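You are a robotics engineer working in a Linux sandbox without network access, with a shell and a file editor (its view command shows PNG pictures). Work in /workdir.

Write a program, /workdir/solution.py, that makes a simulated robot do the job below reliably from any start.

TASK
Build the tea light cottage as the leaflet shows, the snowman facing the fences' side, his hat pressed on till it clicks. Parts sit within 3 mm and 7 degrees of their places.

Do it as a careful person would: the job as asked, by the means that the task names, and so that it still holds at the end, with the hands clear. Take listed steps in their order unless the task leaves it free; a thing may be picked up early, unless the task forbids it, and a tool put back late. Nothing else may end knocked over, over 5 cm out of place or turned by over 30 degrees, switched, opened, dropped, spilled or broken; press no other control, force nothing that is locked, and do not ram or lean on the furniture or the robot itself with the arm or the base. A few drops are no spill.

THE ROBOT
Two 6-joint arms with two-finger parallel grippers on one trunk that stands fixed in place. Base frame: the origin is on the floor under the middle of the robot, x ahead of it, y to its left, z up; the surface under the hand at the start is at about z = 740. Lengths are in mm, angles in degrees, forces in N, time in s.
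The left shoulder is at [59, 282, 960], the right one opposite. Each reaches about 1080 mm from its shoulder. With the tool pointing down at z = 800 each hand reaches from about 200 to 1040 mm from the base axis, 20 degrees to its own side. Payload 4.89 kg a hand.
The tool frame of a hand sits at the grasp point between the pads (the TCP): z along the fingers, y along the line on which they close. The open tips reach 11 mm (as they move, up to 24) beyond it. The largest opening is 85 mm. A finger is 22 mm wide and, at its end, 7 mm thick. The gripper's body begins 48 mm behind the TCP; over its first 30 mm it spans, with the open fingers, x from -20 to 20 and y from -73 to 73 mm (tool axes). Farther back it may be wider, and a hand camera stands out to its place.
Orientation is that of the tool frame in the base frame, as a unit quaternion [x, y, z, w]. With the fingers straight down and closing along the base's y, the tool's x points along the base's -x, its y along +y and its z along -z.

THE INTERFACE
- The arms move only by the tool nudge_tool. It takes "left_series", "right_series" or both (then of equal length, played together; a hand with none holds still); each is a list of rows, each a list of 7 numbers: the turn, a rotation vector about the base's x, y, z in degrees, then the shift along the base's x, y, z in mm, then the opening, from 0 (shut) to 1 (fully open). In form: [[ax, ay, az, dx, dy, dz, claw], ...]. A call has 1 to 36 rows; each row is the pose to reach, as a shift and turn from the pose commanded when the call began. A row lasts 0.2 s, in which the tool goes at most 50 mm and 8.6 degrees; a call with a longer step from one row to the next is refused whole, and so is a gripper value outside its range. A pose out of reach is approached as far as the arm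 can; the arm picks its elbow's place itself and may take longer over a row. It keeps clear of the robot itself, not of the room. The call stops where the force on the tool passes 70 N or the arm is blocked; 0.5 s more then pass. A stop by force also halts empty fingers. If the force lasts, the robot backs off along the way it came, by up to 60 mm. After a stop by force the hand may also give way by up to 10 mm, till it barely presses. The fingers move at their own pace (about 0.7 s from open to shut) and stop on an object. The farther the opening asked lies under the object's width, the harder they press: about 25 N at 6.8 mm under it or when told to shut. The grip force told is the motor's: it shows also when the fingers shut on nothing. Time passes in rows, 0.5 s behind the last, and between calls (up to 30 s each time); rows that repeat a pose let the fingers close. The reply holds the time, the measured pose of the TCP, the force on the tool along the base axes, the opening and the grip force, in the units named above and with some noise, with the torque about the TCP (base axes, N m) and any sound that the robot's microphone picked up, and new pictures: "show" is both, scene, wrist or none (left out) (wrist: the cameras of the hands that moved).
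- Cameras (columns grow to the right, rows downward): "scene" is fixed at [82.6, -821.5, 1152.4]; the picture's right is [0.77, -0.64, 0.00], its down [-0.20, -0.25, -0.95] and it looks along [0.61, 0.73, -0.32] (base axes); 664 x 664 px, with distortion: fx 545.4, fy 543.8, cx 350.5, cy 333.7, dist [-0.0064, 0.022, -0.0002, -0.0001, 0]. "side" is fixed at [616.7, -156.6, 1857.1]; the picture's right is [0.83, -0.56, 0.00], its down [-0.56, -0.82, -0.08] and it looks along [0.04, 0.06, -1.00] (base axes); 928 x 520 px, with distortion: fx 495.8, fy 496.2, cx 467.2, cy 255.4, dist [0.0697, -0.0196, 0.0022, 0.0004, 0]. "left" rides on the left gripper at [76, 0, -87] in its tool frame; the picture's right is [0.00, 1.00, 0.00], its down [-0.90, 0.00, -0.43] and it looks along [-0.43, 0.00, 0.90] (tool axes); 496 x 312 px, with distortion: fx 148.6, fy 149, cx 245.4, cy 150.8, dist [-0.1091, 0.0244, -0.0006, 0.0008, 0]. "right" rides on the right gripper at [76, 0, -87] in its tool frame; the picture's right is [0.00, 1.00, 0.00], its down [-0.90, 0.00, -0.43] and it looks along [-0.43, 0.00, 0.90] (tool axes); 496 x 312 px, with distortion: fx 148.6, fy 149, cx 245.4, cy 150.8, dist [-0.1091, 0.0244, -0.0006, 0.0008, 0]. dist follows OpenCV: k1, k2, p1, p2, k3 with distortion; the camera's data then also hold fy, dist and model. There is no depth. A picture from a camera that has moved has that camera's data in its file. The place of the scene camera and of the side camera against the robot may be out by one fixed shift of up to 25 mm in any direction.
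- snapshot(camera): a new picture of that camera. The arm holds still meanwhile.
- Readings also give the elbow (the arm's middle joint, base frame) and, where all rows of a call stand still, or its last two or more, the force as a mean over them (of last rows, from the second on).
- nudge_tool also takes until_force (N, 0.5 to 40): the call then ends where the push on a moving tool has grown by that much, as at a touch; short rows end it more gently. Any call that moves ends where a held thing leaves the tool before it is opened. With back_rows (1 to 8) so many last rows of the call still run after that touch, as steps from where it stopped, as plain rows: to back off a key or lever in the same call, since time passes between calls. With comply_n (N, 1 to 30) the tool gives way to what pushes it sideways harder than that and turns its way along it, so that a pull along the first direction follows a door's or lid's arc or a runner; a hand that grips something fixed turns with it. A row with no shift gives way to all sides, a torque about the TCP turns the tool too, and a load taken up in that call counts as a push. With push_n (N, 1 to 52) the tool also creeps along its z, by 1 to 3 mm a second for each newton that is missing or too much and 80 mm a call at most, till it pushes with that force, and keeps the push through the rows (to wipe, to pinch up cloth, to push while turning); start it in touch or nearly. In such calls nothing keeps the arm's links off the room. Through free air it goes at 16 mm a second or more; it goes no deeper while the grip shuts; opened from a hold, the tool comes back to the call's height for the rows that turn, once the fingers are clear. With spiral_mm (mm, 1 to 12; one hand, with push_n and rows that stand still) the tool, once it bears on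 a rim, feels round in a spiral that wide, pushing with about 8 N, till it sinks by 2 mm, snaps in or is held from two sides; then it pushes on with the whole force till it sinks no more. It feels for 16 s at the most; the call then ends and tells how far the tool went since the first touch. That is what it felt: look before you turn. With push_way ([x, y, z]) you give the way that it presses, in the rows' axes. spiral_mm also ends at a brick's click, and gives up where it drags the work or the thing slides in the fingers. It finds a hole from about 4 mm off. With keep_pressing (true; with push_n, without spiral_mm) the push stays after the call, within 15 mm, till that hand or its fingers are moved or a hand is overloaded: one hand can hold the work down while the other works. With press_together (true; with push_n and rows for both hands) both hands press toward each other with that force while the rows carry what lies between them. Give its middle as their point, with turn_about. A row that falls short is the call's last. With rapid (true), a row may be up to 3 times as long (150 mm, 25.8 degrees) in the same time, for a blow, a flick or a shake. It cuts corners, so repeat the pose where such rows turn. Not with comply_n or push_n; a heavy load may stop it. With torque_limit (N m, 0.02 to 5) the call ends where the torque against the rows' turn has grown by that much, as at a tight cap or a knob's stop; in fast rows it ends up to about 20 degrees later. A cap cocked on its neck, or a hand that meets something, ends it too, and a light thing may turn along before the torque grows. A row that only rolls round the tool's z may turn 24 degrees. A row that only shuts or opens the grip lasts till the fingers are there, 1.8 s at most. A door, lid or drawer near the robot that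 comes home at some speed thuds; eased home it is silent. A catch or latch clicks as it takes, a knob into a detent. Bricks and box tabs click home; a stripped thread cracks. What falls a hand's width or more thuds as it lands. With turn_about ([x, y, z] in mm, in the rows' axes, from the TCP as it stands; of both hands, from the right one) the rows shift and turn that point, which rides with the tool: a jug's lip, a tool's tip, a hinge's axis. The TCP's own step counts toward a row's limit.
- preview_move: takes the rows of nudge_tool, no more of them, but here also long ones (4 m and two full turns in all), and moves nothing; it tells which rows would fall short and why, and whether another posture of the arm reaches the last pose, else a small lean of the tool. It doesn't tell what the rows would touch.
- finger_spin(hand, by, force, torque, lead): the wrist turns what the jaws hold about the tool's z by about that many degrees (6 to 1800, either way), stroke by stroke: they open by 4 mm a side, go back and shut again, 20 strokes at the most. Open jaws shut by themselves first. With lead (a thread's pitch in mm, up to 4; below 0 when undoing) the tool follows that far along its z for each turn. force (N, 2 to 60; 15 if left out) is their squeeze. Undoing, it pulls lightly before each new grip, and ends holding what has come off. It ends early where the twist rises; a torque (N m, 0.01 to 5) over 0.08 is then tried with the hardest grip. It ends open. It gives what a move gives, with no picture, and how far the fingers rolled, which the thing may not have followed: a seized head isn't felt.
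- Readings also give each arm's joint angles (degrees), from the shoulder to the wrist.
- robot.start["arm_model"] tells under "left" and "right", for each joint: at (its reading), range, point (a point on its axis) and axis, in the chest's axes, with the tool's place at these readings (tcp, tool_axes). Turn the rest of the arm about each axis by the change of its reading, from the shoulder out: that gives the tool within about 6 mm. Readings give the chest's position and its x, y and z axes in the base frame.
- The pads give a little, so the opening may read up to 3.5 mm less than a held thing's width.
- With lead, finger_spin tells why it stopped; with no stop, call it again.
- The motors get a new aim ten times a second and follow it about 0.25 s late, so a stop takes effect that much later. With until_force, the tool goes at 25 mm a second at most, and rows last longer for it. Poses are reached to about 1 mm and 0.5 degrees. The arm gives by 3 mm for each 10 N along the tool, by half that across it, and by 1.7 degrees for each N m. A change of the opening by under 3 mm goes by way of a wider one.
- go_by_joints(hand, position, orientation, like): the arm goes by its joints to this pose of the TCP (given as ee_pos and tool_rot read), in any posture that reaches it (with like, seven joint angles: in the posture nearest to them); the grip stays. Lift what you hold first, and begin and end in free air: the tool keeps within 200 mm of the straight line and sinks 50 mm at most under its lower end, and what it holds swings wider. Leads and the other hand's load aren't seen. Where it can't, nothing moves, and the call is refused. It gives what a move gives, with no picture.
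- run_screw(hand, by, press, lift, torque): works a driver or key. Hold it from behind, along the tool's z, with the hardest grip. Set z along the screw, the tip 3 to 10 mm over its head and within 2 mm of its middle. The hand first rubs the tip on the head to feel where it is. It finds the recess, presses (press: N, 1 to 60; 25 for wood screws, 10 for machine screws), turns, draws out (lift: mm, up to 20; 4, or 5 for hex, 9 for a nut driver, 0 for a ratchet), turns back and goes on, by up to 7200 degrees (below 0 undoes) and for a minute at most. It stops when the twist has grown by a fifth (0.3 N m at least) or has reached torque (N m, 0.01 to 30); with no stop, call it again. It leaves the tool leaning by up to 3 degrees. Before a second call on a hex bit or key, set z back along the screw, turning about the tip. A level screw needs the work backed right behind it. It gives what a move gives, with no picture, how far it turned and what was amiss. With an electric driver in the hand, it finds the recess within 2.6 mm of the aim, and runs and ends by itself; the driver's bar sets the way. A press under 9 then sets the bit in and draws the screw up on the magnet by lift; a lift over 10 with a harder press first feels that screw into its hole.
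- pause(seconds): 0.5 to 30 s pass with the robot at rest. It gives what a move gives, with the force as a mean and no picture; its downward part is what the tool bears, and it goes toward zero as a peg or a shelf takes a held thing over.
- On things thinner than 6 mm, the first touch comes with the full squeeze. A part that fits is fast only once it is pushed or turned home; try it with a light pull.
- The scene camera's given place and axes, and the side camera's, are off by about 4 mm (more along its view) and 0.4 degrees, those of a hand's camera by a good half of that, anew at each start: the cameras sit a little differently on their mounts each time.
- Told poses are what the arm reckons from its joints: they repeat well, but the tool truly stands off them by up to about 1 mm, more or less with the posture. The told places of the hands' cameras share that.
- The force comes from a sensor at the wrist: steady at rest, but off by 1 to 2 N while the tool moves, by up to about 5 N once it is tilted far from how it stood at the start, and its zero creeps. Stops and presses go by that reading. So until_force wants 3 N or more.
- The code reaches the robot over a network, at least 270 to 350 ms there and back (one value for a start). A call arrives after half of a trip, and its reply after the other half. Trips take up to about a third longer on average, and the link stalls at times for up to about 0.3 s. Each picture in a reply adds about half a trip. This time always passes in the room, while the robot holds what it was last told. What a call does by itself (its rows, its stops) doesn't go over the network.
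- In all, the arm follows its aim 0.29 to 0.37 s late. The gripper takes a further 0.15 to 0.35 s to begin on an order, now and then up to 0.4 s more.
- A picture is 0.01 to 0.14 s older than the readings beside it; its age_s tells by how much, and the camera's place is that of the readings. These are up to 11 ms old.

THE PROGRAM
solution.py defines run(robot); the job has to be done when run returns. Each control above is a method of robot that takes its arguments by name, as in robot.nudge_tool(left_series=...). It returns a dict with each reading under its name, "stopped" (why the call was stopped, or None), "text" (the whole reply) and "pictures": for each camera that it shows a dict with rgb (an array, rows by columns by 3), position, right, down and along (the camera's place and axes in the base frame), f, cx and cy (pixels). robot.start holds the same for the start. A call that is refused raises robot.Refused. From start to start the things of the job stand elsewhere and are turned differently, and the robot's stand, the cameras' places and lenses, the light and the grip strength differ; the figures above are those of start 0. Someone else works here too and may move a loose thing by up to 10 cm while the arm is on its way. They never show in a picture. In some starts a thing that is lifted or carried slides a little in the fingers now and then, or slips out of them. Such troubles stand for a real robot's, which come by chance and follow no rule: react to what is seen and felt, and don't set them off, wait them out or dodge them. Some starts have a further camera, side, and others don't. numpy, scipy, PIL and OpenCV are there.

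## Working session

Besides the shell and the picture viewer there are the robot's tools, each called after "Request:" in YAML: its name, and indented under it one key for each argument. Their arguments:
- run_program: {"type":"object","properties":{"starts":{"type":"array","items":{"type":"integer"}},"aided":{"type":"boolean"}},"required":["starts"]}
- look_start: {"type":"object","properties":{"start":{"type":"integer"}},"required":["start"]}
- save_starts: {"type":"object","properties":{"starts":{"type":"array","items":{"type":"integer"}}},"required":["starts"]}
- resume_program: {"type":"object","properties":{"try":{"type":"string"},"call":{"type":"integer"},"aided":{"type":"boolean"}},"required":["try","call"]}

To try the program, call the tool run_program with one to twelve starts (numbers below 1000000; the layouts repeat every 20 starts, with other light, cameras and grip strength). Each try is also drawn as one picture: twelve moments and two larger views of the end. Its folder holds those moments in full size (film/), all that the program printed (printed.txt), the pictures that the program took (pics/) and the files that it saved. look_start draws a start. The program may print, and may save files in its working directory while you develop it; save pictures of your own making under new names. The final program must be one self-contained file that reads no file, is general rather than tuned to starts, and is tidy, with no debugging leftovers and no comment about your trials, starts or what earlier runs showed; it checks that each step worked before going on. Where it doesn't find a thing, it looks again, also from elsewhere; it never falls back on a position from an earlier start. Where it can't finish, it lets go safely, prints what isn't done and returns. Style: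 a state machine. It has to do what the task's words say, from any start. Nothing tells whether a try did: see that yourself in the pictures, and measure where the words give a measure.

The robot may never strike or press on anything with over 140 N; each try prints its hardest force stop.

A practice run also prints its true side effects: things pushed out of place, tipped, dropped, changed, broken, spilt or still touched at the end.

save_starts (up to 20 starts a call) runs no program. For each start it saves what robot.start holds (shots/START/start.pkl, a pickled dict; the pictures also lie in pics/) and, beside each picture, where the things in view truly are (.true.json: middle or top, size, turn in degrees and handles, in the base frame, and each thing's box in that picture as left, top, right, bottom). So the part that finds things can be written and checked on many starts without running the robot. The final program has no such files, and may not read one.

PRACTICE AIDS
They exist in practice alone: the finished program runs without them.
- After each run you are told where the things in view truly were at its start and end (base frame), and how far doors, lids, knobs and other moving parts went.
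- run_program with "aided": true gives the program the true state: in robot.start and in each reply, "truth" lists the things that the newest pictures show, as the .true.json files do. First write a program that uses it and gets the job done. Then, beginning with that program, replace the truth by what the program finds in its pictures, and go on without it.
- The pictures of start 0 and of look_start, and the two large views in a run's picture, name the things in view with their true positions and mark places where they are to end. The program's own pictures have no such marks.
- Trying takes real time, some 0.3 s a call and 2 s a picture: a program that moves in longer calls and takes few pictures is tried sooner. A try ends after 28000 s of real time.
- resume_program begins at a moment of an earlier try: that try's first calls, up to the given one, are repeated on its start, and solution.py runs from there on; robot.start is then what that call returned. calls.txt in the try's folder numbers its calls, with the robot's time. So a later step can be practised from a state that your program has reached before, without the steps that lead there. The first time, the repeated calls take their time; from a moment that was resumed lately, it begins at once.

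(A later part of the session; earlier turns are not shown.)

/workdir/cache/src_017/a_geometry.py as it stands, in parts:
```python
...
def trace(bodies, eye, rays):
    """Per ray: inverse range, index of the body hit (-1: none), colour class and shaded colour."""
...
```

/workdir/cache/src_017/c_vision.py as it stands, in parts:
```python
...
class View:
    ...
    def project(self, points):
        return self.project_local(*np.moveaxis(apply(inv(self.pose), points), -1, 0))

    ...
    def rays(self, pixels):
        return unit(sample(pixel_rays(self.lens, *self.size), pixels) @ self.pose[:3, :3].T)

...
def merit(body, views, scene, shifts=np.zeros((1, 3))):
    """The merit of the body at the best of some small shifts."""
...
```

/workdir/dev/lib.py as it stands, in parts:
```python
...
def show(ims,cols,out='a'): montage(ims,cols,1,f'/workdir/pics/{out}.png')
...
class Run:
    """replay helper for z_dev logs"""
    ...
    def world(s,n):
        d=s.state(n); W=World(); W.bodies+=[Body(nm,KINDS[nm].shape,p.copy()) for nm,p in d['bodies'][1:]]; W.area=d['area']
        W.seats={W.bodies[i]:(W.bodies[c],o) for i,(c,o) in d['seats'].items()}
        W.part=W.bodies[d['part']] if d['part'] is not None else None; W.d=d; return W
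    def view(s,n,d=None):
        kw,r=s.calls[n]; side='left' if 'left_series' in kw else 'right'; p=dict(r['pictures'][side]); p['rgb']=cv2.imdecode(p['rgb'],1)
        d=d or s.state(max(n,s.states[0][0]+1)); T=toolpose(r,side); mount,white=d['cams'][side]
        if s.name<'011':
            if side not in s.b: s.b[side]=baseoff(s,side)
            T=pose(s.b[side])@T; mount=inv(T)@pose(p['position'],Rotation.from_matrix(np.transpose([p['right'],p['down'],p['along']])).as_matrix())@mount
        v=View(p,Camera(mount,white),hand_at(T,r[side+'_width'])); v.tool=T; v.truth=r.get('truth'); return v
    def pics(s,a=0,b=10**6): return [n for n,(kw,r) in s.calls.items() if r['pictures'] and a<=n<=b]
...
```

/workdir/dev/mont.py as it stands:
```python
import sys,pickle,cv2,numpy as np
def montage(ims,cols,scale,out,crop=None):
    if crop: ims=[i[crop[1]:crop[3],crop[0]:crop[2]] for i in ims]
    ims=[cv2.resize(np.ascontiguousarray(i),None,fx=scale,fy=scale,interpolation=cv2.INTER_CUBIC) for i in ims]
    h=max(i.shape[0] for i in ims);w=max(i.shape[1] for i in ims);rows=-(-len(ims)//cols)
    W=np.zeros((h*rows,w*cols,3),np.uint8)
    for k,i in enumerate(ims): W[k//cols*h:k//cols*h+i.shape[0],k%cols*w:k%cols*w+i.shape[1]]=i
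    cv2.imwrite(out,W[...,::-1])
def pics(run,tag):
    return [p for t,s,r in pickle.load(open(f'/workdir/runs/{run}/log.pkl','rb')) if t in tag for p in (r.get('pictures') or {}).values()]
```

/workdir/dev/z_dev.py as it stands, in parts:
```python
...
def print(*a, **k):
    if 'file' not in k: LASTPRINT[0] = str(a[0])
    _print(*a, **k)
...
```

Request:
run_program:
  starts: [20,30,29,21,22,24]
  aided: true

```text
start 20: the program ran to its end; ended at 1205 s after 338 calls; force stops 0; side effects: none; picture: runs/017_start20/film.png
truly, at the start (base frame, mm): cottage plinth middle [609.0, 10.0, 752.0], turned -9.0 degrees; battery tea light middle [761.0, -173.0, 757.0], turned -177.0 degrees; grooved corner post middle [595.0, 367.0, 789.0], turned -95.0 degrees; grooved corner post middle [589.0, 306.0, 789.0], turned -95.0 degrees; grooved corner post middle [583.0, 244.0, 789.0], turned -95.0 degrees; grooved corner post middle [578.0, 182.0, 789.0], turned -95.0 degrees; door gable middle [745.0, 199.0, 807.0], turned -95.0 degrees; window gable middle [756.0, 319.0, 807.0], turned -95.0 degrees; cottage side wall middle [670.0, 206.0, 785.0], turned -95.0 degrees; standing fir middle [826.0, -250.0, 796.0], turned -90.0 degrees; picket fence middle [706.0, -250.0, 768.0], turned -90.0 degrees; cottage side wall middle [682.0, 326.0, 785.0], turned -95.0 degrees; standing fir middle [766.0, -250.0, 796.0], turned -90.0 degrees; picket fence middle [651.0, -250.0, 768.0], turned -90.0 degrees; gingham roof middle [753.0, -458.0, 791.0], turned -89.0 degrees; red chimney middle [527.0, -423.0, 754.0], turned 86.0 degrees
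truly, at the end (base frame, mm): cottage plinth middle [609.0, 10.0, 752.0], turned -9.0 degrees; battery tea light middle [612.0, 32.0, 777.0], turned 179.0 degrees; grooved corner post middle [562.0, -1.0, 792.0], turned -9.0 degrees; grooved corner post middle [651.0, -14.0, 792.0], turned 81.0 degrees; grooved corner post middle [663.0, 65.0, 792.0], turned 172.0 degrees; grooved corner post middle [574.0, 78.0, 792.0], turned -100.0 degrees; door gable middle [607.0, -8.0, 821.0], turned -8.0 degrees; window gable middle [619.0, 71.0, 821.0], turned -8.0 degrees; cottage side wall middle [657.0, 25.0, 799.0], turned -98.0 degrees; standing fir middle [715.0, 40.0, 799.0], turned -8.0 degrees; picket fence middle [685.0, -72.0, 772.0], turned -8.0 degrees; cottage side wall middle [568.0, 39.0, 799.0], turned -98.0 degrees; standing fir middle [517.0, 70.0, 799.0], turned 172.0 degrees; picket fence middle [512.0, -45.0, 772.0], turned -9.0 degrees; gingham roof middle [613.0, 32.0, 869.0], turned -8.0 degrees; red chimney middle [613.0, 33.0, 915.0], turned 82.0 degrees
Step 11: the hat lies otherwise than it seemed.
The cottage is built.

start 30: the program ran to its end; ended at 1643 s after 416 calls; force stops 0; side effects: none; picture: runs/017_start30/film.png
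truly, at the start (base frame, mm): cottage plinth middle [616.0, -33.0, 752.0], turned -175.0 degrees; battery tea light middle [428.0, -434.0, 757.0], turned -148.0 degrees; grooved corner post middle [514.0, 363.0, 789.0], turned -81.0 degrees; grooved corner post middle [524.0, 302.0, 789.0], turned -81.0 degrees; grooved corner post middle [534.0, 240.0, 789.0], turned -81.0 degrees; grooved corner post middle [545.0, 179.0, 789.0], turned -81.0 degrees; door gable middle [702.0, 239.0, 807.0], turned -81.0 degrees; window gable middle [682.0, 357.0, 807.0], turned -81.0 degrees; cottage side wall middle [628.0, 227.0, 785.0], turned -81.0 degrees; standing fir middle [726.0, -250.0, 796.0], turned -90.0 degrees; picket fence middle [606.0, -250.0, 768.0], turned -90.0 degrees; cottage side wall middle [608.0, 345.0, 785.0], turned -81.0 degrees; standing fir middle [666.0, -250.0, 796.0], turned -90.0 degrees; picket fence middle [551.0, -250.0, 768.0], turned -90.0 degrees; gingham roof middle [736.0, -445.0, 791.0], turned -90.0 degrees; red chimney middle [540.0, -389.0, 770.0], turned 174.0 degrees
truly, at the end (base frame, mm): cottage plinth middle [616.0, -33.0, 752.0], turned -175.0 degrees; battery tea light middle [618.0, -55.0, 777.0], turned -152.0 degrees; grooved corner post middle [660.0, -11.0, 792.0], turned -175.0 degrees; grooved corner post middle [570.0, -20.0, 792.0], turned -85.0 degrees; grooved corner post middle [577.0, -99.0, 792.0], turned 5.0 degrees; grooved corner post middle [667.0, -91.0, 792.0], turned 95.0 degrees; door gable middle [615.0, -16.0, 821.0], turned 5.0 degrees; window gable middle [622.0, -95.0, 821.0], turned -175.0 degrees; cottage side wall middle [574.0, -59.0, 799.0], turned -85.0 degrees; standing fir middle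 [521.0, -87.0, 799.0], turned -174.0 degrees; picket fence middle [522.0, 28.0, 772.0], turned -174.0 degrees; cottage side wall middle [663.0, -51.0, 799.0], turned -85.0 degrees; standing fir middle [720.0, -69.0, 799.0], turned -174.0 degrees; picket fence middle [698.0, 45.0, 772.0], turned -174.0 degrees; gingham roof middle [618.0, -55.0, 869.0], turned -175.0 degrees; red chimney middle [619.0, -55.0, 915.0], turned -174.0 degrees
Step 8: the side wall has slipped.
Step 10: the snowman is not in its place.
Step 13: the chimney lies otherwise than it seemed.
Step 16: the plinth is not where it was.
The cottage is built.

start 29: the program ran to its end; ended at 1126 s after 328 calls; force stops 0; side effects: none; picture: runs/017_start29/film.png
truly, at the start (base frame, mm): cottage plinth middle [479.0, -40.0, 752.0], turned 154.0 degrees; battery tea light middle [463.0, -499.0, 757.0], turned 75.0 degrees; grooved corner post middle [533.0, 341.0, 789.0], turned -92.0 degrees; grooved corner post middle [530.0, 280.0, 789.0], turned -92.0 degrees; grooved corner post middle [528.0, 218.0, 789.0], turned -92.0 degrees; grooved corner post middle [525.0, 156.0, 789.0], turned -92.0 degrees; door gable middle [692.0, 182.0, 807.0], turned -92.0 degrees; window gable middle [696.0, 302.0, 807.0], turned -92.0 degrees; cottage side wall middle [617.0, 185.0, 785.0], turned -92.0 degrees; standing fir middle [722.0, -245.0, 796.0], turned -90.0 degrees; picket fence middle [602.0, -245.0, 768.0], turned -90.0 degrees; cottage side wall middle [622.0, 305.0, 785.0], turned -92.0 degrees; standing fir middle [662.0, -245.0, 796.0], turned -90.0 degrees; picket fence middle [547.0, -246.0, 768.0], turned -90.0 degrees; gingham roof middle [671.0, -453.0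, 791.0], turned 62.0 degrees; red chimney middle [503.0, -397.0, 770.0], turned -105.0 degrees
truly, at the end (base frame, mm): cottage plinth middle [479.0, -40.0, 752.0], turned 154.0 degrees; battery tea light middle [469.0, -60.0, 777.0], turned 69.0 degrees; grooved corner post middle [527.0, -44.0, 792.0], turned 152.0 degrees; grooved corner post middle [446.0, -5.0, 792.0], turned -116.0 degrees; grooved corner post middle [411.0, -76.0, 792.0], turned -26.0 degrees; grooved corner post middle [492.0, -116.0, 792.0], turned 64.0 degrees; door gable middle [487.0, -24.0, 821.0], turned -26.0 degrees; window gable middle [452.0, -97.0, 821.0], turned -26.0 degrees; cottage side wall middle [428.0, -41.0, 799.0], turned -115.0 degrees; standing fir middle [369.0, -37.0, 799.0], turned -26.0 degrees; picket fence middle [431.0, 61.0, 772.0], turned -26.0 degrees; cottage side wall middle [510.0, -80.0, 799.0], turned -115.0 degrees; standing fir middle [549.0, -125.0, 799.0], turned -26.0 degrees; picket fence middle [589.0, -16.0, 772.0], turned -26.0 degrees; gingham roof middle [470.0, -60.0, 869.0], turned 154.0 degrees; red chimney middle [470.0, -60.0, 915.0], turned -116.0 degrees
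The cottage is built.

start 21: the program ran to its end; ended at 1523 s after 391 calls; force stops 0; side effects: none; picture: runs/017_start21/film.png
truly, at the start (base frame, mm): cottage plinth middle [719.0, 61.0, 752.0], turned -92.0 degrees; battery tea light middle [668.0, -257.0, 773.0], turned -102.0 degrees; grooved corner post middle [591.0, 466.0, 789.0], turned -90.0 degrees; grooved corner post middle [591.0, 404.0, 789.0], turned -90.0 degrees; grooved corner post middle [590.0, 342.0, 789.0], turned -90.0 degrees; grooved corner post middle [590.0, 280.0, 789.0], turned -90.0 degrees; door gable middle [755.0, 312.0, 807.0], turned -90.0 degrees; window gable middle [756.0, 432.0, 807.0], turned -90.0 degrees; cottage side wall middle [680.0, 313.0, 785.0], turned -90.0 degrees; standing fir middle [826.0, -150.0, 796.0], turned -90.0 degrees; picket fence middle [706.0, -150.0, 768.0], turned -90.0 degrees; cottage side wall middle [681.0, 433.0, 785.0], turned -90.0 degrees; standing fir middle [766.0, -150.0, 796.0], turned -90.0 degrees; picket fence middle [651.0, -150.0, 768.0], turned -90.0 degrees; gingham roof middle [668.0, -420.0, 791.0], turned -92.0 degrees; red chimney middle [547.0, -184.0, 754.0], turned -63.0 degrees
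truly, at the end (base frame, mm): cottage plinth middle [719.0, 62.0, 752.0], turned -92.0 degrees; battery tea light middle [741.0, 61.0, 777.0], turned -98.0 degrees; grooved corner post middle [699.0, 17.0, 792.0], turned -2.0 degrees; grooved corner post middle [702.0, 107.0, 792.0], turned -92.0 degrees; grooved corner post middle [779.0, 14.0, 792.0], turned 87.0 degrees; grooved corner post middle [783.0, 104.0, 792.0], turned 178.0 degrees; door gable middle [700.0, 62.0, 821.0], turned -92.0 degrees; window gable middle [781.0, 59.0, 821.0], turned -92.0 degrees; cottage side wall middle [739.0, 16.0, 799.0], turned -2.0 degrees; standing fir middle [760.0, -41.0, 799.0], turned -92.0 degrees; picket fence middle [646.0, -23.0, 772.0], turned -93.0 degrees; cottage side wall middle [742.0, 106.0, 799.0], turned 178.0 degrees; standing fir middle [767.0, 159.0, 799.0], turned -92.0 degrees; picket fence middle [652.0, 152.0, 772.0], turned -93.0 degrees; gingham roof middle [741.0, 60.0, 869.0], turned -92.0 degrees; red chimney middle [741.0, 61.0, 915.0], turned -92.0 degrees
Step 7: the door gable has slipped.
Step 10: the snowman lies otherwise than it seemed.
Step 10: the snowman is not in its place.
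The cottage is built.

start 22: the program ran to its end; ended at 3130 s after 767 calls; force stops 0; side effects: none; picture: runs/017_start22/film.png
truly, at the start (base frame, mm): cottage plinth middle [705.0, -35.0, 752.0], turned -89.0 degrees; battery tea light middle [615.0, -378.0, 773.0], turned 45.0 degrees; grooved corner post middle [521.0, 351.0, 789.0], turned -77.0 degrees; grooved corner post middle [534.0, 290.0, 789.0], turned -77.0 degrees; grooved corner post middle [548.0, 230.0, 789.0], turned -77.0 degrees; grooved corner post middle [562.0, 169.0, 789.0], turned -77.0 degrees; door gable middle [715.0, 238.0, 807.0], turned -77.0 degrees; window gable middle [689.0, 355.0, 807.0], turned -77.0 degrees; cottage side wall middle [642.0, 221.0, 785.0], turned -77.0 degrees; standing fir middle [776.0, -250.0, 796.0], turned -90.0 degrees; picket fence middle [656.0, -250.0, 768.0], turned -90.0 degrees; cottage side wall middle [616.0, 338.0, 785.0], turned -77.0 degrees; standing fir middle [716.0, -250.0, 796.0], turned -90.0 degrees; picket fence middle [601.0, -250.0, 768.0], turned -90.0 degrees; gingham roof middle [820.0, -405.0, 791.0], turned 49.0 degrees; red chimney middle [472.0, -125.0, 754.0], turned 48.0 degrees
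truly, at the end (base frame, mm): cottage plinth middle [705.0, -35.0, 752.0], turned -89.0 degrees; battery tea light middle [727.0, -35.0, 777.0], turned 46.0 degrees; grooved corner post middle [686.0, 9.0, 792.0], turned -90.0 degrees; grooved corner post middle [688.0, -81.0, 792.0], turned 1.0 degrees; grooved corner post middle [766.0, 10.0, 792.0], turned 180.0 degrees; grooved corner post middle [767.0, -80.0, 792.0], turned 92.0 degrees; door gable middle [687.0, -36.0, 821.0], turned -89.0 degrees; window gable middle [767.0, -35.0, 821.0], turned -89.0 degrees; cottage side wall middle [728.0, -81.0, 799.0], turned 1.0 degrees; standing fir middle [751.0, -135.0, 799.0], turned -89.0 degrees; picket fence middle [677.0, -231.0, 759.0], turned -89.0 degrees; cottage side wall middle [727.0, 10.0, 799.0], turned 2.0 degrees; standing fir middle [748.0, 65.0, 799.0], turned -89.0 degrees; picket fence middle [634.0, 52.0, 772.0], turned -89.0 degrees; gingham roof middle [726.0, -35.0, 869.0], turned 91.0 degrees; red chimney middle [726.0, -35.0, 915.0], turned 1.0 degrees
Step 5: the post has slipped.
Step 5: the post is not in its place.
Step 5: the post has slipped.
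Step 5: the post is not in its place.
Step 7: the door gable has slipped.
Step 7: the door gable does not go into its place.
Step 7: the door gable does not go into its place.
Step 7: the door gable does not go into its place.
Step 13: the chimney has slipped.
Step 17: the fence has slipped.
Step 17: there is no way to grip the fence.
Step 17: the fence is not where it was.
Step 17: stopped in row 1 (left hand): the held thing left the tool; the commanded pose is now the measured one.
Step 17: the fence is not where it was.
Step 17: the fence is not where it was.
Step 17: the fingers did not close on the fence.
Step 17: the fence is not where it was.
Step 17: the fence is not where it was.
Step 17: the fence is not where it was.
Step 17: the fingers did not close on the fence.
Step 17: the fingers did not close on the fence.
Not done: fence.

start 24: the program ran to its end; ended at 1137 s after 315 calls; force stops 0; side effects: none; picture: runs/017_start24/film.png
truly, at the start (base frame, mm): cottage plinth middle [665.0, -32.0, 752.0], turned -88.0 degrees; battery tea light middle [499.0, -84.0, 757.0], turned -2.0 degrees; grooved corner post middle [516.0, 346.0, 789.0], turned -84.0 degrees; grooved corner post middle [523.0, 284.0, 789.0], turned -84.0 degrees; grooved corner post middle [529.0, 223.0, 789.0], turned -84.0 degrees; grooved corner post middle [536.0, 161.0, 789.0], turned -84.0 degrees; door gable middle [696.0, 211.0, 807.0], turned -84.0 degrees; window gable middle [684.0, 330.0, 807.0], turned -84.0 degrees; cottage side wall middle [622.0, 203.0, 785.0], turned -84.0 degrees; standing fir middle [717.0, -254.0, 796.0], turned -91.0 degrees; picket fence middle [597.0, -252.0, 768.0], turned -91.0 degrees; cottage side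 wall middle [609.0, 322.0, 785.0], turned -84.0 degrees; standing fir middle [657.0, -253.0, 796.0], turned -91.0 degrees; picket fence middle [542.0, -251.0, 768.0], turned -91.0 degrees; gingham roof middle [633.0, -487.0, 791.0], turned -136.0 degrees; red chimney middle [397.0, -221.0, 754.0], turned 43.0 degrees
truly, at the end (base frame, mm): cottage plinth middle [665.0, -32.0, 752.0], turned -88.0 degrees; battery tea light middle [687.0, -32.0, 777.0], turned -4.0 degrees; grooved corner post middle [645.0, 12.0, 792.0], turned -88.0 degrees; grooved corner post middle [649.0, -78.0, 792.0], turned 2.0 degrees; grooved corner post middle [728.0, -75.0, 792.0], turned 92.0 degrees; grooved corner post middle [725.0, 15.0, 792.0], turned -178.0 degrees; door gable middle [647.0, -33.0, 821.0], turned -88.0 degrees; window gable middle [727.0, -30.0, 821.0], turned -88.0 degrees; cottage side wall middle [689.0, -77.0, 799.0], turned 2.0 degrees; standing fir middle [714.0, -131.0, 799.0], turned -88.0 degrees; picket fence middle [598.0, -123.0, 772.0], turned -88.0 degrees; cottage side wall middle [686.0, 13.0, 799.0], turned 2.0 degrees; standing fir middle [706.0, 70.0, 799.0], turned -88.0 degrees; picket fence middle [591.0, 53.0, 772.0], turned -88.0 degrees; gingham roof middle [687.0, -32.0, 869.0], turned -88.0 degrees; red chimney middle [687.0, -31.0, 915.0], turned 2.0 degrees
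The cottage is built.
```

```bash
cd /workdir && python3 dev/brief.py 017_start22 | cut -c1-600 | tail -n +5; python3 dev/brief.py 017_start30 017_start21 | cut -c1-400 | grep -A1 "snowman\|plinth is\|chimney"
```

```text
c57  2 post left 1.4  w20 L[-0.2 0.1 -0.4] L[-0.2 0.1 -0.4] (0,0.6,9|3) (0.2,0.2,-0.9|6) P d0.7 a0.4 sh0.64
c74  3 post right 1.9  w20 L[0.1 0.1 4.1] L[0 0 4.3] (0.4,-0.6,9.4|3) (0.6,-0.3,9.2|5) (0.3,0.2,-0.4|6) P d0.5 a1.1 sh0.55
c95  4 post left 1.5  w20
    c106 recover->SEARCH 0s Step 5: the post has slipped.
    c109 search->CHOOSE 5s
c109  4 post left 2.2 final False  l90 w20 st0.89 L[0 0.8 0.2] L[-0.1 0.8 0.3] (0.3,-0.6,0|3) (0.3,-0.7,0|6) P d1.1 a88.7 False sh0.53 P d0.7 a88.6 False sh0.51
    c132 recover->CHOOSE 0s Step 5: the post is not in its place.
c132  4 post left 7.6 final False  l90 s45 w20
    c145 recover->SEARCH 0s Step 5: the post has slipped.
    c149 search->CHOOSE 3s
c149  4 post left 7.6 final False  l90 s45 w20 L[-0.5 0.2 0] L[-0.8 0.2 -0.4] (0.2,0.6,0.9|6) P d0.8 a87.0 False sh0.65 P d0.7 a91.2 False sh0.81
    c172 recover->CHOOSE 0s Step 5: the post is not in its place.
c172  4 post right 1.8  w20 L[-0.1 0.1 -0.1] L[0 0.1 -0.1] (-0.3,0.1,-0.7|6) P d0.1 a0.4 sh0.59
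c192  5 window gable left 2.1  w6 L[-0.2 0.1 -0.4] L[0 1.2 -0.6] (0.2,1,72.7|3) L[0.1 1.4 -0.7] L[0.1 0 -0.2] (0.1,0.7,73.1|3) (0.1,1,73|5) L[0.1 0 -0.3] L[-0.1 0 -0.1] (0.5,0.3,76.1|3) L[-0.1 0 0] (-0.4,0,75.9|3) L[-0.1 0 0.1] (0.1,-0.5,76|3) L[-0.1 0 0.1] (-0.1,-0.6,76.2|3) L[-0.1 0 0.1] (-0.5,0.8,72.9|3) (-0.1,1.1,1.3|6) P d0.9 a0.2 sh0.94
c238  6 door gable left 1.5  w6 <thud>
    c247 recover->SEARCH 0s Step 7: the door gable has slipped.
    c250 search->CHOOSE 5s
c250  6 door gable left 9.6 final False  l90 s30 w78 st0.92 L[-1 0.5 0.4] L[-0.4 0.3 0] (-0.7,0.8,9.7|3) L[-0.3 0.3 0] (-0.2,0.1,10.1|3) L[-0.2 0.3 0] (-0.3,0.5,9.6|3) L[-0.1 0.3 0] (0.5,-0.5,10.7|3) L[-0.2 0.3 0] (-0.3,0.6,10|3) L[-0.2 0.3 0] (-0.7,-1.1,10.3|3) L[-0.2 0.3 0] (0.6,0.6,9.8|3)
    c291 recover->CARRY 0s Step 7: the door gable does not go into its place. L[-0.8 0.5 0.2] L[-0.2 0.3 0] (-1.6,-0.9,10.7|3) L[-0.1 0.3 0] (0,-0.1,10.8|3) L[-0.1 0.3 0] (0.6,0.6,9.9|3) L[-0.1 0.3 0] (-1.6,0.2,9.8|3) L[-0.1 0.3 0] (1.4,-0.2,10.5|3) L[-0.1 0.3 0] (-0.2,-1.5,10.7|3) L[-0.1 0.3 0] (-0.7,-0.4,9.3|3)
    c321 recover->CARRY 0s Step 7: the door gable does not go into its place. L[-0.4 0.5 0.1] L[-0.1 0.3 0] (-0.4,2.3,10.4|3) L[-0.1 0.3 0] (-0.1,1.9,10.2|3) L[-0.1 0.3 0] (-0.5,0.3,10.6|3) L[-0.1 0.3 0] (-0.5,0.1,9.3|3) L[-0.1 0.3 0] (-1.9,0.4,9.8|3) L[-0.1 0.3 0] (-0.7,-1.2,10.5|3) L[-0.1 0.3 0] (0.3,-0.3,9.7|3)
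    c351 recover->SET_DOWN 0s Step 7: the door gable does not go into its place. (0.7,-0.7,0.7|4)
    c356 set_down->SEARCH 0s
    c361 search->CHOOSE 3s
c361  6 door gable right 1.4  w6 L[0 0 -0.1] L[0.1 0.1 -0.1] (-1.1,-0.5,1.5|6) P d1.2 a0.5 sh0.93
c382  7 side wall left 1.6  w6 L[-0.2 0.2 -0.1] L[0 0.2 -0.9] (0.5,0.1,1.7|6) P d0.9 a0.9 sh0.91
c399  8 side wall left 1.8  w6 L[-0.1 0.2 0] L[0 0.2 -0.1] (0.4,-0.3,0.8|6) P d1.2 a0.4 sh0.84
c415  9 snowman right 2.4  s15 w32 st0.46 L[0 0.2 0.1] L[0 0.1 0] (-0.5,0.1,-0.4|6) P d0.7 a2.4 sh0.68
c436  10 hat right 1.8  w18 st0.78 L[-0.1 0 0.6] L[0 0 0.5] <snap> (0.5,0.1,-0.3|6) P d1.0 a0.5 sh0.67
c455  11 roof right 1.9  l7 s7 w14 st0.71 L[-0.1 -0.1 0.5] L[-0.2 -0.1 0.5] (0.2,0.1,0.7|6) P d1.4 a0.2 sh0.94
c477  12 chimney right 1.4  w24 st0.77
    c489 recover->SEARCH 0s Step 13: the chimney has slipped.
    c493 search->CHOOSE 4s
c493  12 chimney right 1.4  w24 st0.72 L[0 0 -0.5] L[0 0.1 -0.2] (0,0.5,2.1|6) (0,0.4,2|13) P d1.0 a1.2 sh0.78
c513  13 fir right 1.8  w8.0 L[-0.1 0 -0.1] L[-0.1 0 0] (-0.3,0,-0.6|6) P d0.2 a0.8 sh0.74
c530  14 fir right 1.7  w8.0 L[-0.1 0.1 -0.1] L[-0.1 0.1 -0.1] (0.3,-0.3,-0.8|6) P d0.5 a0.3 sh0.79
c546  15 fence right 1.9  w6 L[-0.1 0.1 -0.1] L[-0.1 0.1 0] (-0.3,-0.2,-0.3|6) P d0.5 a1.4 sh0.74
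c561  16 fence right 2.8  w6
    c570 recover->SEARCH 0s Step 17: the fence has slipped.
    c583 search->CHOOSE 18s
    c583 recover->CHOOSE 0s Step 17: there is no way to grip the fence.
    c587 search->CHOOSE 8s
c587  16 fence right 11.8
    c595 recover->CHOOSE 0s Step 17: the fence is not where it was.
    c607 search->CHOOSE 19s
c607  16 fence left 11.3  l90 w66
    c620 recover->CHOOSE 0s Step 17: stopped in row 1 (left hand): the held thing left the tool; the commanded pose is now the measured one.
c620  16 fence right 12.4
    c629 recover->CHOOSE 0s Step 17: the fence is not where it was.
    c641 search->CHOOSE 19s
c641  16 fence left 11.6
    c650 recover->CHOOSE 0s Step 17: the fence is not where it was.
    c665 search->CHOOSE 20s
c665  16 fence left 12.0  l90 w66
    c679 recover->CHOOSE 0s Step 17: the fingers did not close on the fence.
c679  16 fence right 13.6
    c688 recover->CHOOSE 0s Step 17: the fence is not where it was.
    c700 search->CHOOSE 20s
c700  16 fence left 12.4
    c706 recover->CHOOSE 0s Step 17: the fence is not where it was.
    c721 search->CHOOSE 19s
c721  16 fence left 13.6
    c727 recover->CHOOSE 0s Step 17: the fence is not where it was.
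    c742 search->CHOOSE 20s
c742  16 fence right 11.8 final False  l90 w66
    c754 recover->CHOOSE 0s Step 17: the fingers did not close on the fence.
c754  16 fence right 7.2 final False  l90 w66
    c765 recover->FINISH 0s Step 17: the fingers did not close on the fence. real 4734s cpu 565s
c191  9 snowman left 2.0 final False  l90 s7 w32 st0.61 L[0 -0.1 -0.4] L[0 0 -0.3] (-0.2,-0.3,-0.2|3) (-0.3,-0.4,-0.2|6) P d2.5 a40.1 False sh0.27 P d5.3 a18.4 False sh0.57
    c216 recover->CHOOSE 0s Step 10: the snowman is not in its place.
c216  9 snowman left 8.6 final False  l90 s4 w32 L[-0.2 0.1 -0.7] L[-0.2 0.1 -0.7] (-0.4,-0.8,-0.3|3) (-0.8,0.1,-0.4|6) P d2.3 a3.4 sh0.52
c235  9 snowman left 6.8 final False  l103 s44 w32 st0.48 L[-1.1 0.1 0.8] L[-1.1 0.2 0.8] (-0.5,-0.5,-1.2|3) (-0.5,-0.6,-1.2|6) P d0.5 a4.7 sh0.60
c254  9 snowman left 2.7  s15 w32 st0.64 L[-0.1 0.1 -0.1] L[-0.1 0.1 0.1] (-0.3,-0.1,0|6) P d0.3 a2.0 sh0.74
c274  10 hat right 3.0  l107 s47 w28 st0.53 L[0.5 0.1 0.3] L[0.4 0.1 0.3] <snap> (0.5,0.6,0.3|6) P d0.3 a1.1 sh0.80
--
c317  12 chimney right 1.2
    c320 recover->CHOOSE 0s Step 13: the chimney lies otherwise than it seemed.
c320  12 chimney right 1.8  w24 L[-0.1 0.2 -1.1] L[0 0.1 -1] (0,0.2,2.2|6) (0.4,0,2.2|13) P d1.1 a0.8 sh0.80
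c340  13 fir right 2.3  s15 w8.0 L[0 0.1 0.1] L[0 0.1 0] (-0.1,0.3,9.2|3) (0.2,0,-1.2|6) P d0.6 a0.5 sh0.77
--
    c385 recover->CARRY 0s Step 16: the plinth is not where it was. L[0 0.2 -0.2] L[0 0.2 -0.2] (-0.1,0,-0.3|6) P d0.9 a1.6 sh0.81
c393  16 fence right 2.9  w6 L[-0.1 0.1 -0.4] L[-0.1 0.1 -0.3] (0,0.5,9.8|3) (0.2,0.3,8.8|5) (0.3,0.2,-0.4|6) P d0.4 a1.7 sh0.81 real 2718s cpu 336s
--
c185  9 snowman right 2.9
    c191 recover->CHOOSE 0s Step 10: the snowman lies otherwise than it seemed.
c191  9 snowman left 13.8 final False  l103 s23 w34 L[-0.5 0 1.4] L[-0.7 0 1.8] (-1.8,0.3,0.3|3) (-1.8,0.2,0.3|6) P d5.2 a20.8 False sh0.49 P d4.8 a9.5 False sh0.59
    c216 recover->CHOOSE 0s Step 10: the snowman is not in its place.
c216  9 snowman left 9.9 final False  l103 s58 w34 L[-0.1 0.2 0] L[-0.1 0.2 0] (0.3,0.1,0.6|3) (0.3,0.1,0.5|6) P d0.3 a0.9 sh0.61
c236  9 snowman left 2.8  s15 w32 st0.65 L[0 0.2 0.2] L[0 0.1 0.2] (0.2,0.1,-0.8|6) P d0.4 a0.8 sh0.72
c256  10 hat right 2.0  w18 st0.82 L[-0.1 0 -0.9] L[0 0 -0.8] <snap> (0.5,0.5,0.1|6) P d0.8 a0.5 sh0.73
--
c298  12 chimney right 2.6  w24 st0.78 L[-0.1 0.1 -0.5] L[-0.1 0.1 -0.5] (0.8,0,2.1|6) (1,0.3,2|13) P d0.9 a0.3 sh0.79
c317  13 fir left 2.7  s15 w8.0 L[0 0.1 -0.1] L[0.1 0.1 -0.1] (-0.3,0.1,-0.4|6) P d0.8 a0.5 sh0.84
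```

View /workdir/runs/017_start22/film.png

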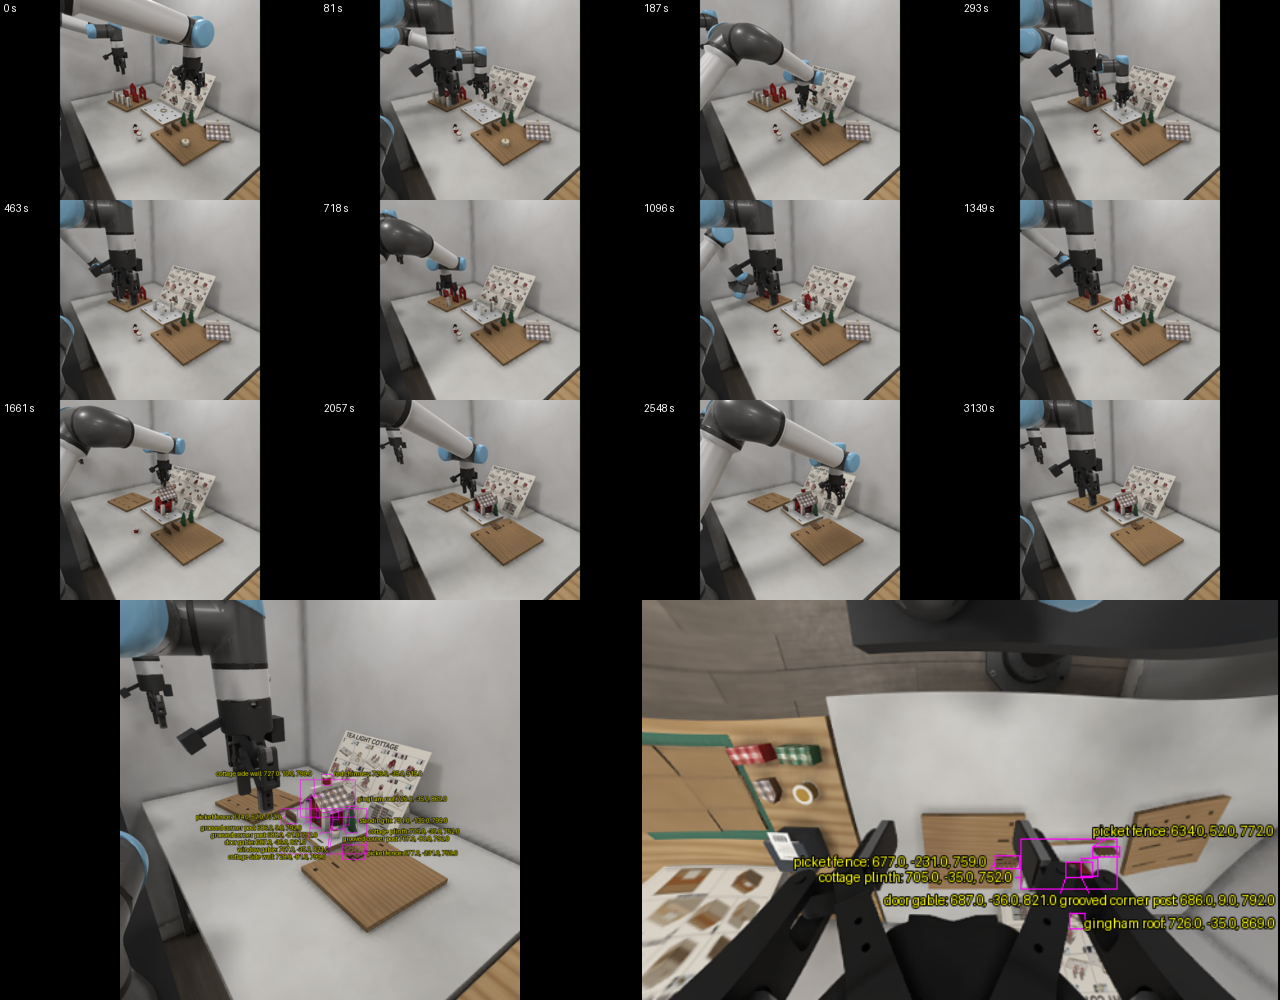

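```bash
cd /workdir && awk '/=== 16 fence/{f=1} f' runs/017_start22/dev.txt | cut -c1-170 | grep -v "settle" | head -75
```

```text
c561 choose->LOOK 1s === 16 fence right cost 2.8 final True
    best fence sh0.23 g9 [ 655.4 -250.9  756. ] l0 2s
c563 look->PICK 6s [ 656.1 -249.7  746.1] l0 [err [0.1 0.3 0.6] yaw 0 tilt 0/0] slant 0 w6
c568 pick->CARRY 0s w 6.0
    c569 [] z839.9 F[0.2, 0.3, -1.5] T[0.01, 0.0, -0.01] w0.0 stopped in row 7 (right hand): the held thing left the tool; the commanded pose is now the measured one 
c570 recover->SEARCH 0s Step 17: the fence has slipped.
    best fence sh-0.06 g-4 [ 698.1 -219.8  759. ] l90 2s
    best fence sh-0.06 g-4 [ 698.2 -219.8  759. ] l90 2s
    best fence sh0.09 g6 [ 652.7 -227.2  760.3] l90 1s
    best fence sh0.08 g6 [ 653.3 -228.2  759. ] l90 2s
    best fence sh0.08 g6 [ 653.3 -228.2  759. ] l90 2s
    best fence sh0.08 g6 [ 653.3 -228.1  759. ] l90 2s
    best fence sh0.59 g145 [720.7 -36.3 760. ] l0 3s
c583 search->CHOOSE 18s 
c583 recover->CHOOSE 0s Step 17: there is no way to grip the fence.
c583 choose->SEARCH 0s 
    best fence sh0.29 g32 [ 653.6 -227.5  759. ] l90 2s
    best fence sh0.29 g32 [ 653.6 -227.5  759. ] l90 2s
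    best fence sh0.29 g32 [ 653.6 -227.5  759. ] l90 2s
c587 search->CHOOSE 8s 
c587 choose->LOOK 0s === 16 fence right cost 11.8 final True
    best fence sh0.25 g42 [ 653.1 -228.1  759. ] l90 2s
    best fence sh0.21 g42 [ 653.2 -228.1  759. ] l90 3s
c595 recover->CHOOSE 0s Step 17: the fence is not where it was.
c595 choose->SEARCH 0s 
    best fence sh0.09 g6 [ 653.4 -227.8  759. ] l90 2s
    best fence sh0.09 g6 [ 653.4 -227.7  759. ] l90 2s
    best fence sh-0.10 g-6 [ 701.1 -222.7  759. ] l90 2s
    best fence sh0.04 g3 [ 653.4 -228.1  759. ] l90 2s
    best fence sh0.04 g3 [ 653.4 -228.2  759. ] l90 2s
    best fence sh0.03 g2 [ 653.3 -228.   759. ] l90 2s
    best fence sh0.24 g28 [ 707.  -227.8  759. ] l90 1s
    best fence sh0.24 g28 [ 707.1 -227.8  759. ] l90 2s
    best fence sh0.24 g29 [ 707.2 -227.7  759. ] l90 2s
c607 search->CHOOSE 19s 
c607 choose->LOOK 0s === 16 fence left cost 11.3 final True
    best fence sh0.22 g44 [ 653.3 -228.4  759. ] l90 2s
    best fence sh0.23 g54 [ 653.5 -228.4  759. ] l90 2s
c615 look->PICK 20s [ 653.4 -228.3  759.5] l90 [err [ 0.9 -0.1  0.5] yaw -0 tilt 90/90] slant 0 w66
    c619 [] z786.7 F[-0.8, -0.5, 0.6] T[0.03, -0.17, 0.0] w0.0 stopped in row 1 (left hand): the held thing left the tool; the commanded pose is now the measured one 
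c620 recover->CHOOSE 0s Step 17: stopped in row 1 (left hand): the held thing left the tool; the commanded pose is now the measured one.
c620 choose->LOOK 0s === 16 fence right cost 12.4 final True
    best fence sh0.27 g46 [ 653.4 -227.2  759. ] l90 2s
    best fence sh0.21 g43 [ 653.4 -227.2  759. ] l90 2s
c629 recover->CHOOSE 0s Step 17: the fence is not where it was.
c629 choose->SEARCH 0s 
    best fence sh-0.04 g-3 [ 700.6 -221.7  759. ] l90 1s
    best fence sh0.11 g8 [ 653.4 -226.9  759. ] l90 2s
    best fence sh-0.05 g-3 [ 700.6 -221.6  759. ] l90 1s
    best fence sh0.08 g7 [ 653.2 -226.8  759. ] l90 2s
    best fence sh0.08 g7 [ 653.1 -226.8  759. ] l90 2s
    best fence sh0.08 g7 [ 653.1 -226.8  759. ] l90 2s
    best fence sh0.26 g33 [ 707.  -227.1  759. ] l90 2s
    best fence sh0.26 g33 [ 707.3 -226.9  759. ] l90 2s
    best fence sh0.26 g33 [ 707.2 -227.   759. ] l90 2s
c641 search->CHOOSE 19s 
c641 choose->LOOK 0s === 16 fence left cost 11.6 final True
    best fence sh0.25 g53 [ 653.5 -227.6  759. ] l90 2s
    best fence sh0.19 g50 [ 653.5 -227.7  759. ] l90 2s
c650 recover->CHOOSE 0s Step 17: the fence is not where it was.
c650 choose->SEARCH 0s 
    best fence sh0.15 g11 [ 653.3 -227.2  759. ] l90 2s
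    best fence sh0.15 g11 [ 653.3 -227.2  759. ] l90 2s
    best fence sh0.15 g11 [ 653.3 -227.2  759. ] l90 2s
    best fence sh0.10 g8 [ 655.  -225.7  761.6] l91 3s
    best fence sh0.07 g5 [ 653.2 -226.9  759. ] l90 2s
    best fence sh0.07 g5 [ 653.3 -226.9  759. ] l90 2s
    best fence sh0.25 g30 [ 707.8 -226.7  759. ] l90 2s
    best fence sh0.25 g30 [ 708.  -226.5  759. ] l90 2s
    best fence sh0.25 g30 [ 707.8 -226.6  759. ] l90 1s
c665 search->CHOOSE 20s 
c665 choose->LOOK 0s === 16 fence left cost 12.0 final True
    best fence sh0.24 g50 [ 653.5 -227.9  759. ] l90 1s
    best fence sh0.25 g61 [ 653.5 -227.7  759. ] l90 2s
c673 look->PICK 17s [ 653.4 -227.6  759.4] l90 [err [ 0.9 -0.5  0.4] yaw -1 tilt 90/90] slant 0 w66
```

```bash
cd /workdir/dev && export OMP_NUM_THREADS=1 OPENBLAS_NUM_THREADS=1 && cat > t66.py <<'E'
from lib import *
R=Run('017_start22')
print(R.pics(570,622))
W=R.world(616); p=W.part; print(p.pose)
ims=[]
for n in R.pics(570,575)+R.pics(608,618):
    v=R.view(n); px=v.project(p.corners); pad=25; lo=np.maximum(px.min(0)-pad,0).astype(int); hi=np.minimum(px.max(0)+pad,v.size).astype(int)
    if (hi-lo).min()<10: continue
    print(n,round(merit(p,[v],W.bodies).share,2),round(merit(p,[v],W.bodies).gain))
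    im=v.rgb[lo[1]:hi[1],lo[0]:hi[0]]; s=330/max(im.shape[:2]); ims.append(cv2.resize(np.ascontiguousarray(im),None,fx=s,fy=s,interpolation=cv2.INTER_CUBIC))
    cols,rows=np.arange(lo[0],hi[0]),np.arange(lo[1],hi[1]); rays=v.rays(np.dstack(np.meshgrid(cols,rows)).reshape(-1,2).astype(float))
    c=trace([v.hand,*W.bodies],v.eye,rays)[3].reshape(len(rows),len(cols),3)*v.camera.white
    ims.append(cv2.resize(c.clip(0,255).astype('u1'),None,fx=s,fy=s,interpolation=cv2.INTER_CUBIC))
show(ims,4)
for n in range(615,621):
    kw,r=R.calls[n]; print(n,r['left_ee_pos'],r['left_width'],r['left_contact_force'],r['stopped'])
E
python3 t66.py
```

```text
[572, 573, 574, 576, 578, 579, 581, 582, 583, 585, 586, 587, 590, 591, 592, 594, 595, 596, 597, 598, 600, 602, 603, 605, 606, 607, 611, 612, 613, 614, 615, 617]
[[  -0.01   -0.      1.    653.36]
 [   1.      0.      0.01 -228.32]
 [  -0.      1.      0.    759.52]
 [   0.      0.      0.      1.  ]]
572 0.11 2
573 0.06 1
574 -0.05 -2
611 0.07 6
612 0.16 10
613 0.38 27
614 0.12 6
615 0.2 8
617 0.22 16
615 [658.9, -203.2, 854.9] 85.2 [-1.4, 0.0, 0.6] None
616 [658.9, -203.2, 854.9] 78.3 [-1.3, -0.6, 0.0] None
617 [684.0, -227.9, 824.7] 78.3 [-1.6, -0.6, 0.5] None
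618 [683.8, -228.0, 779.8] 78.3 [-1.6, -0.2, 0.5] None
619 [683.4, -228.6, 786.7] 0.0 [-0.8, -0.5, 0.6] stopped in row 1 (left hand): the held thing left the tool; the commanded pose is now the measured one
620 [684.0, -228.7, 831.6] 0.0 [-1.3, 0.0, -0.2] None
```

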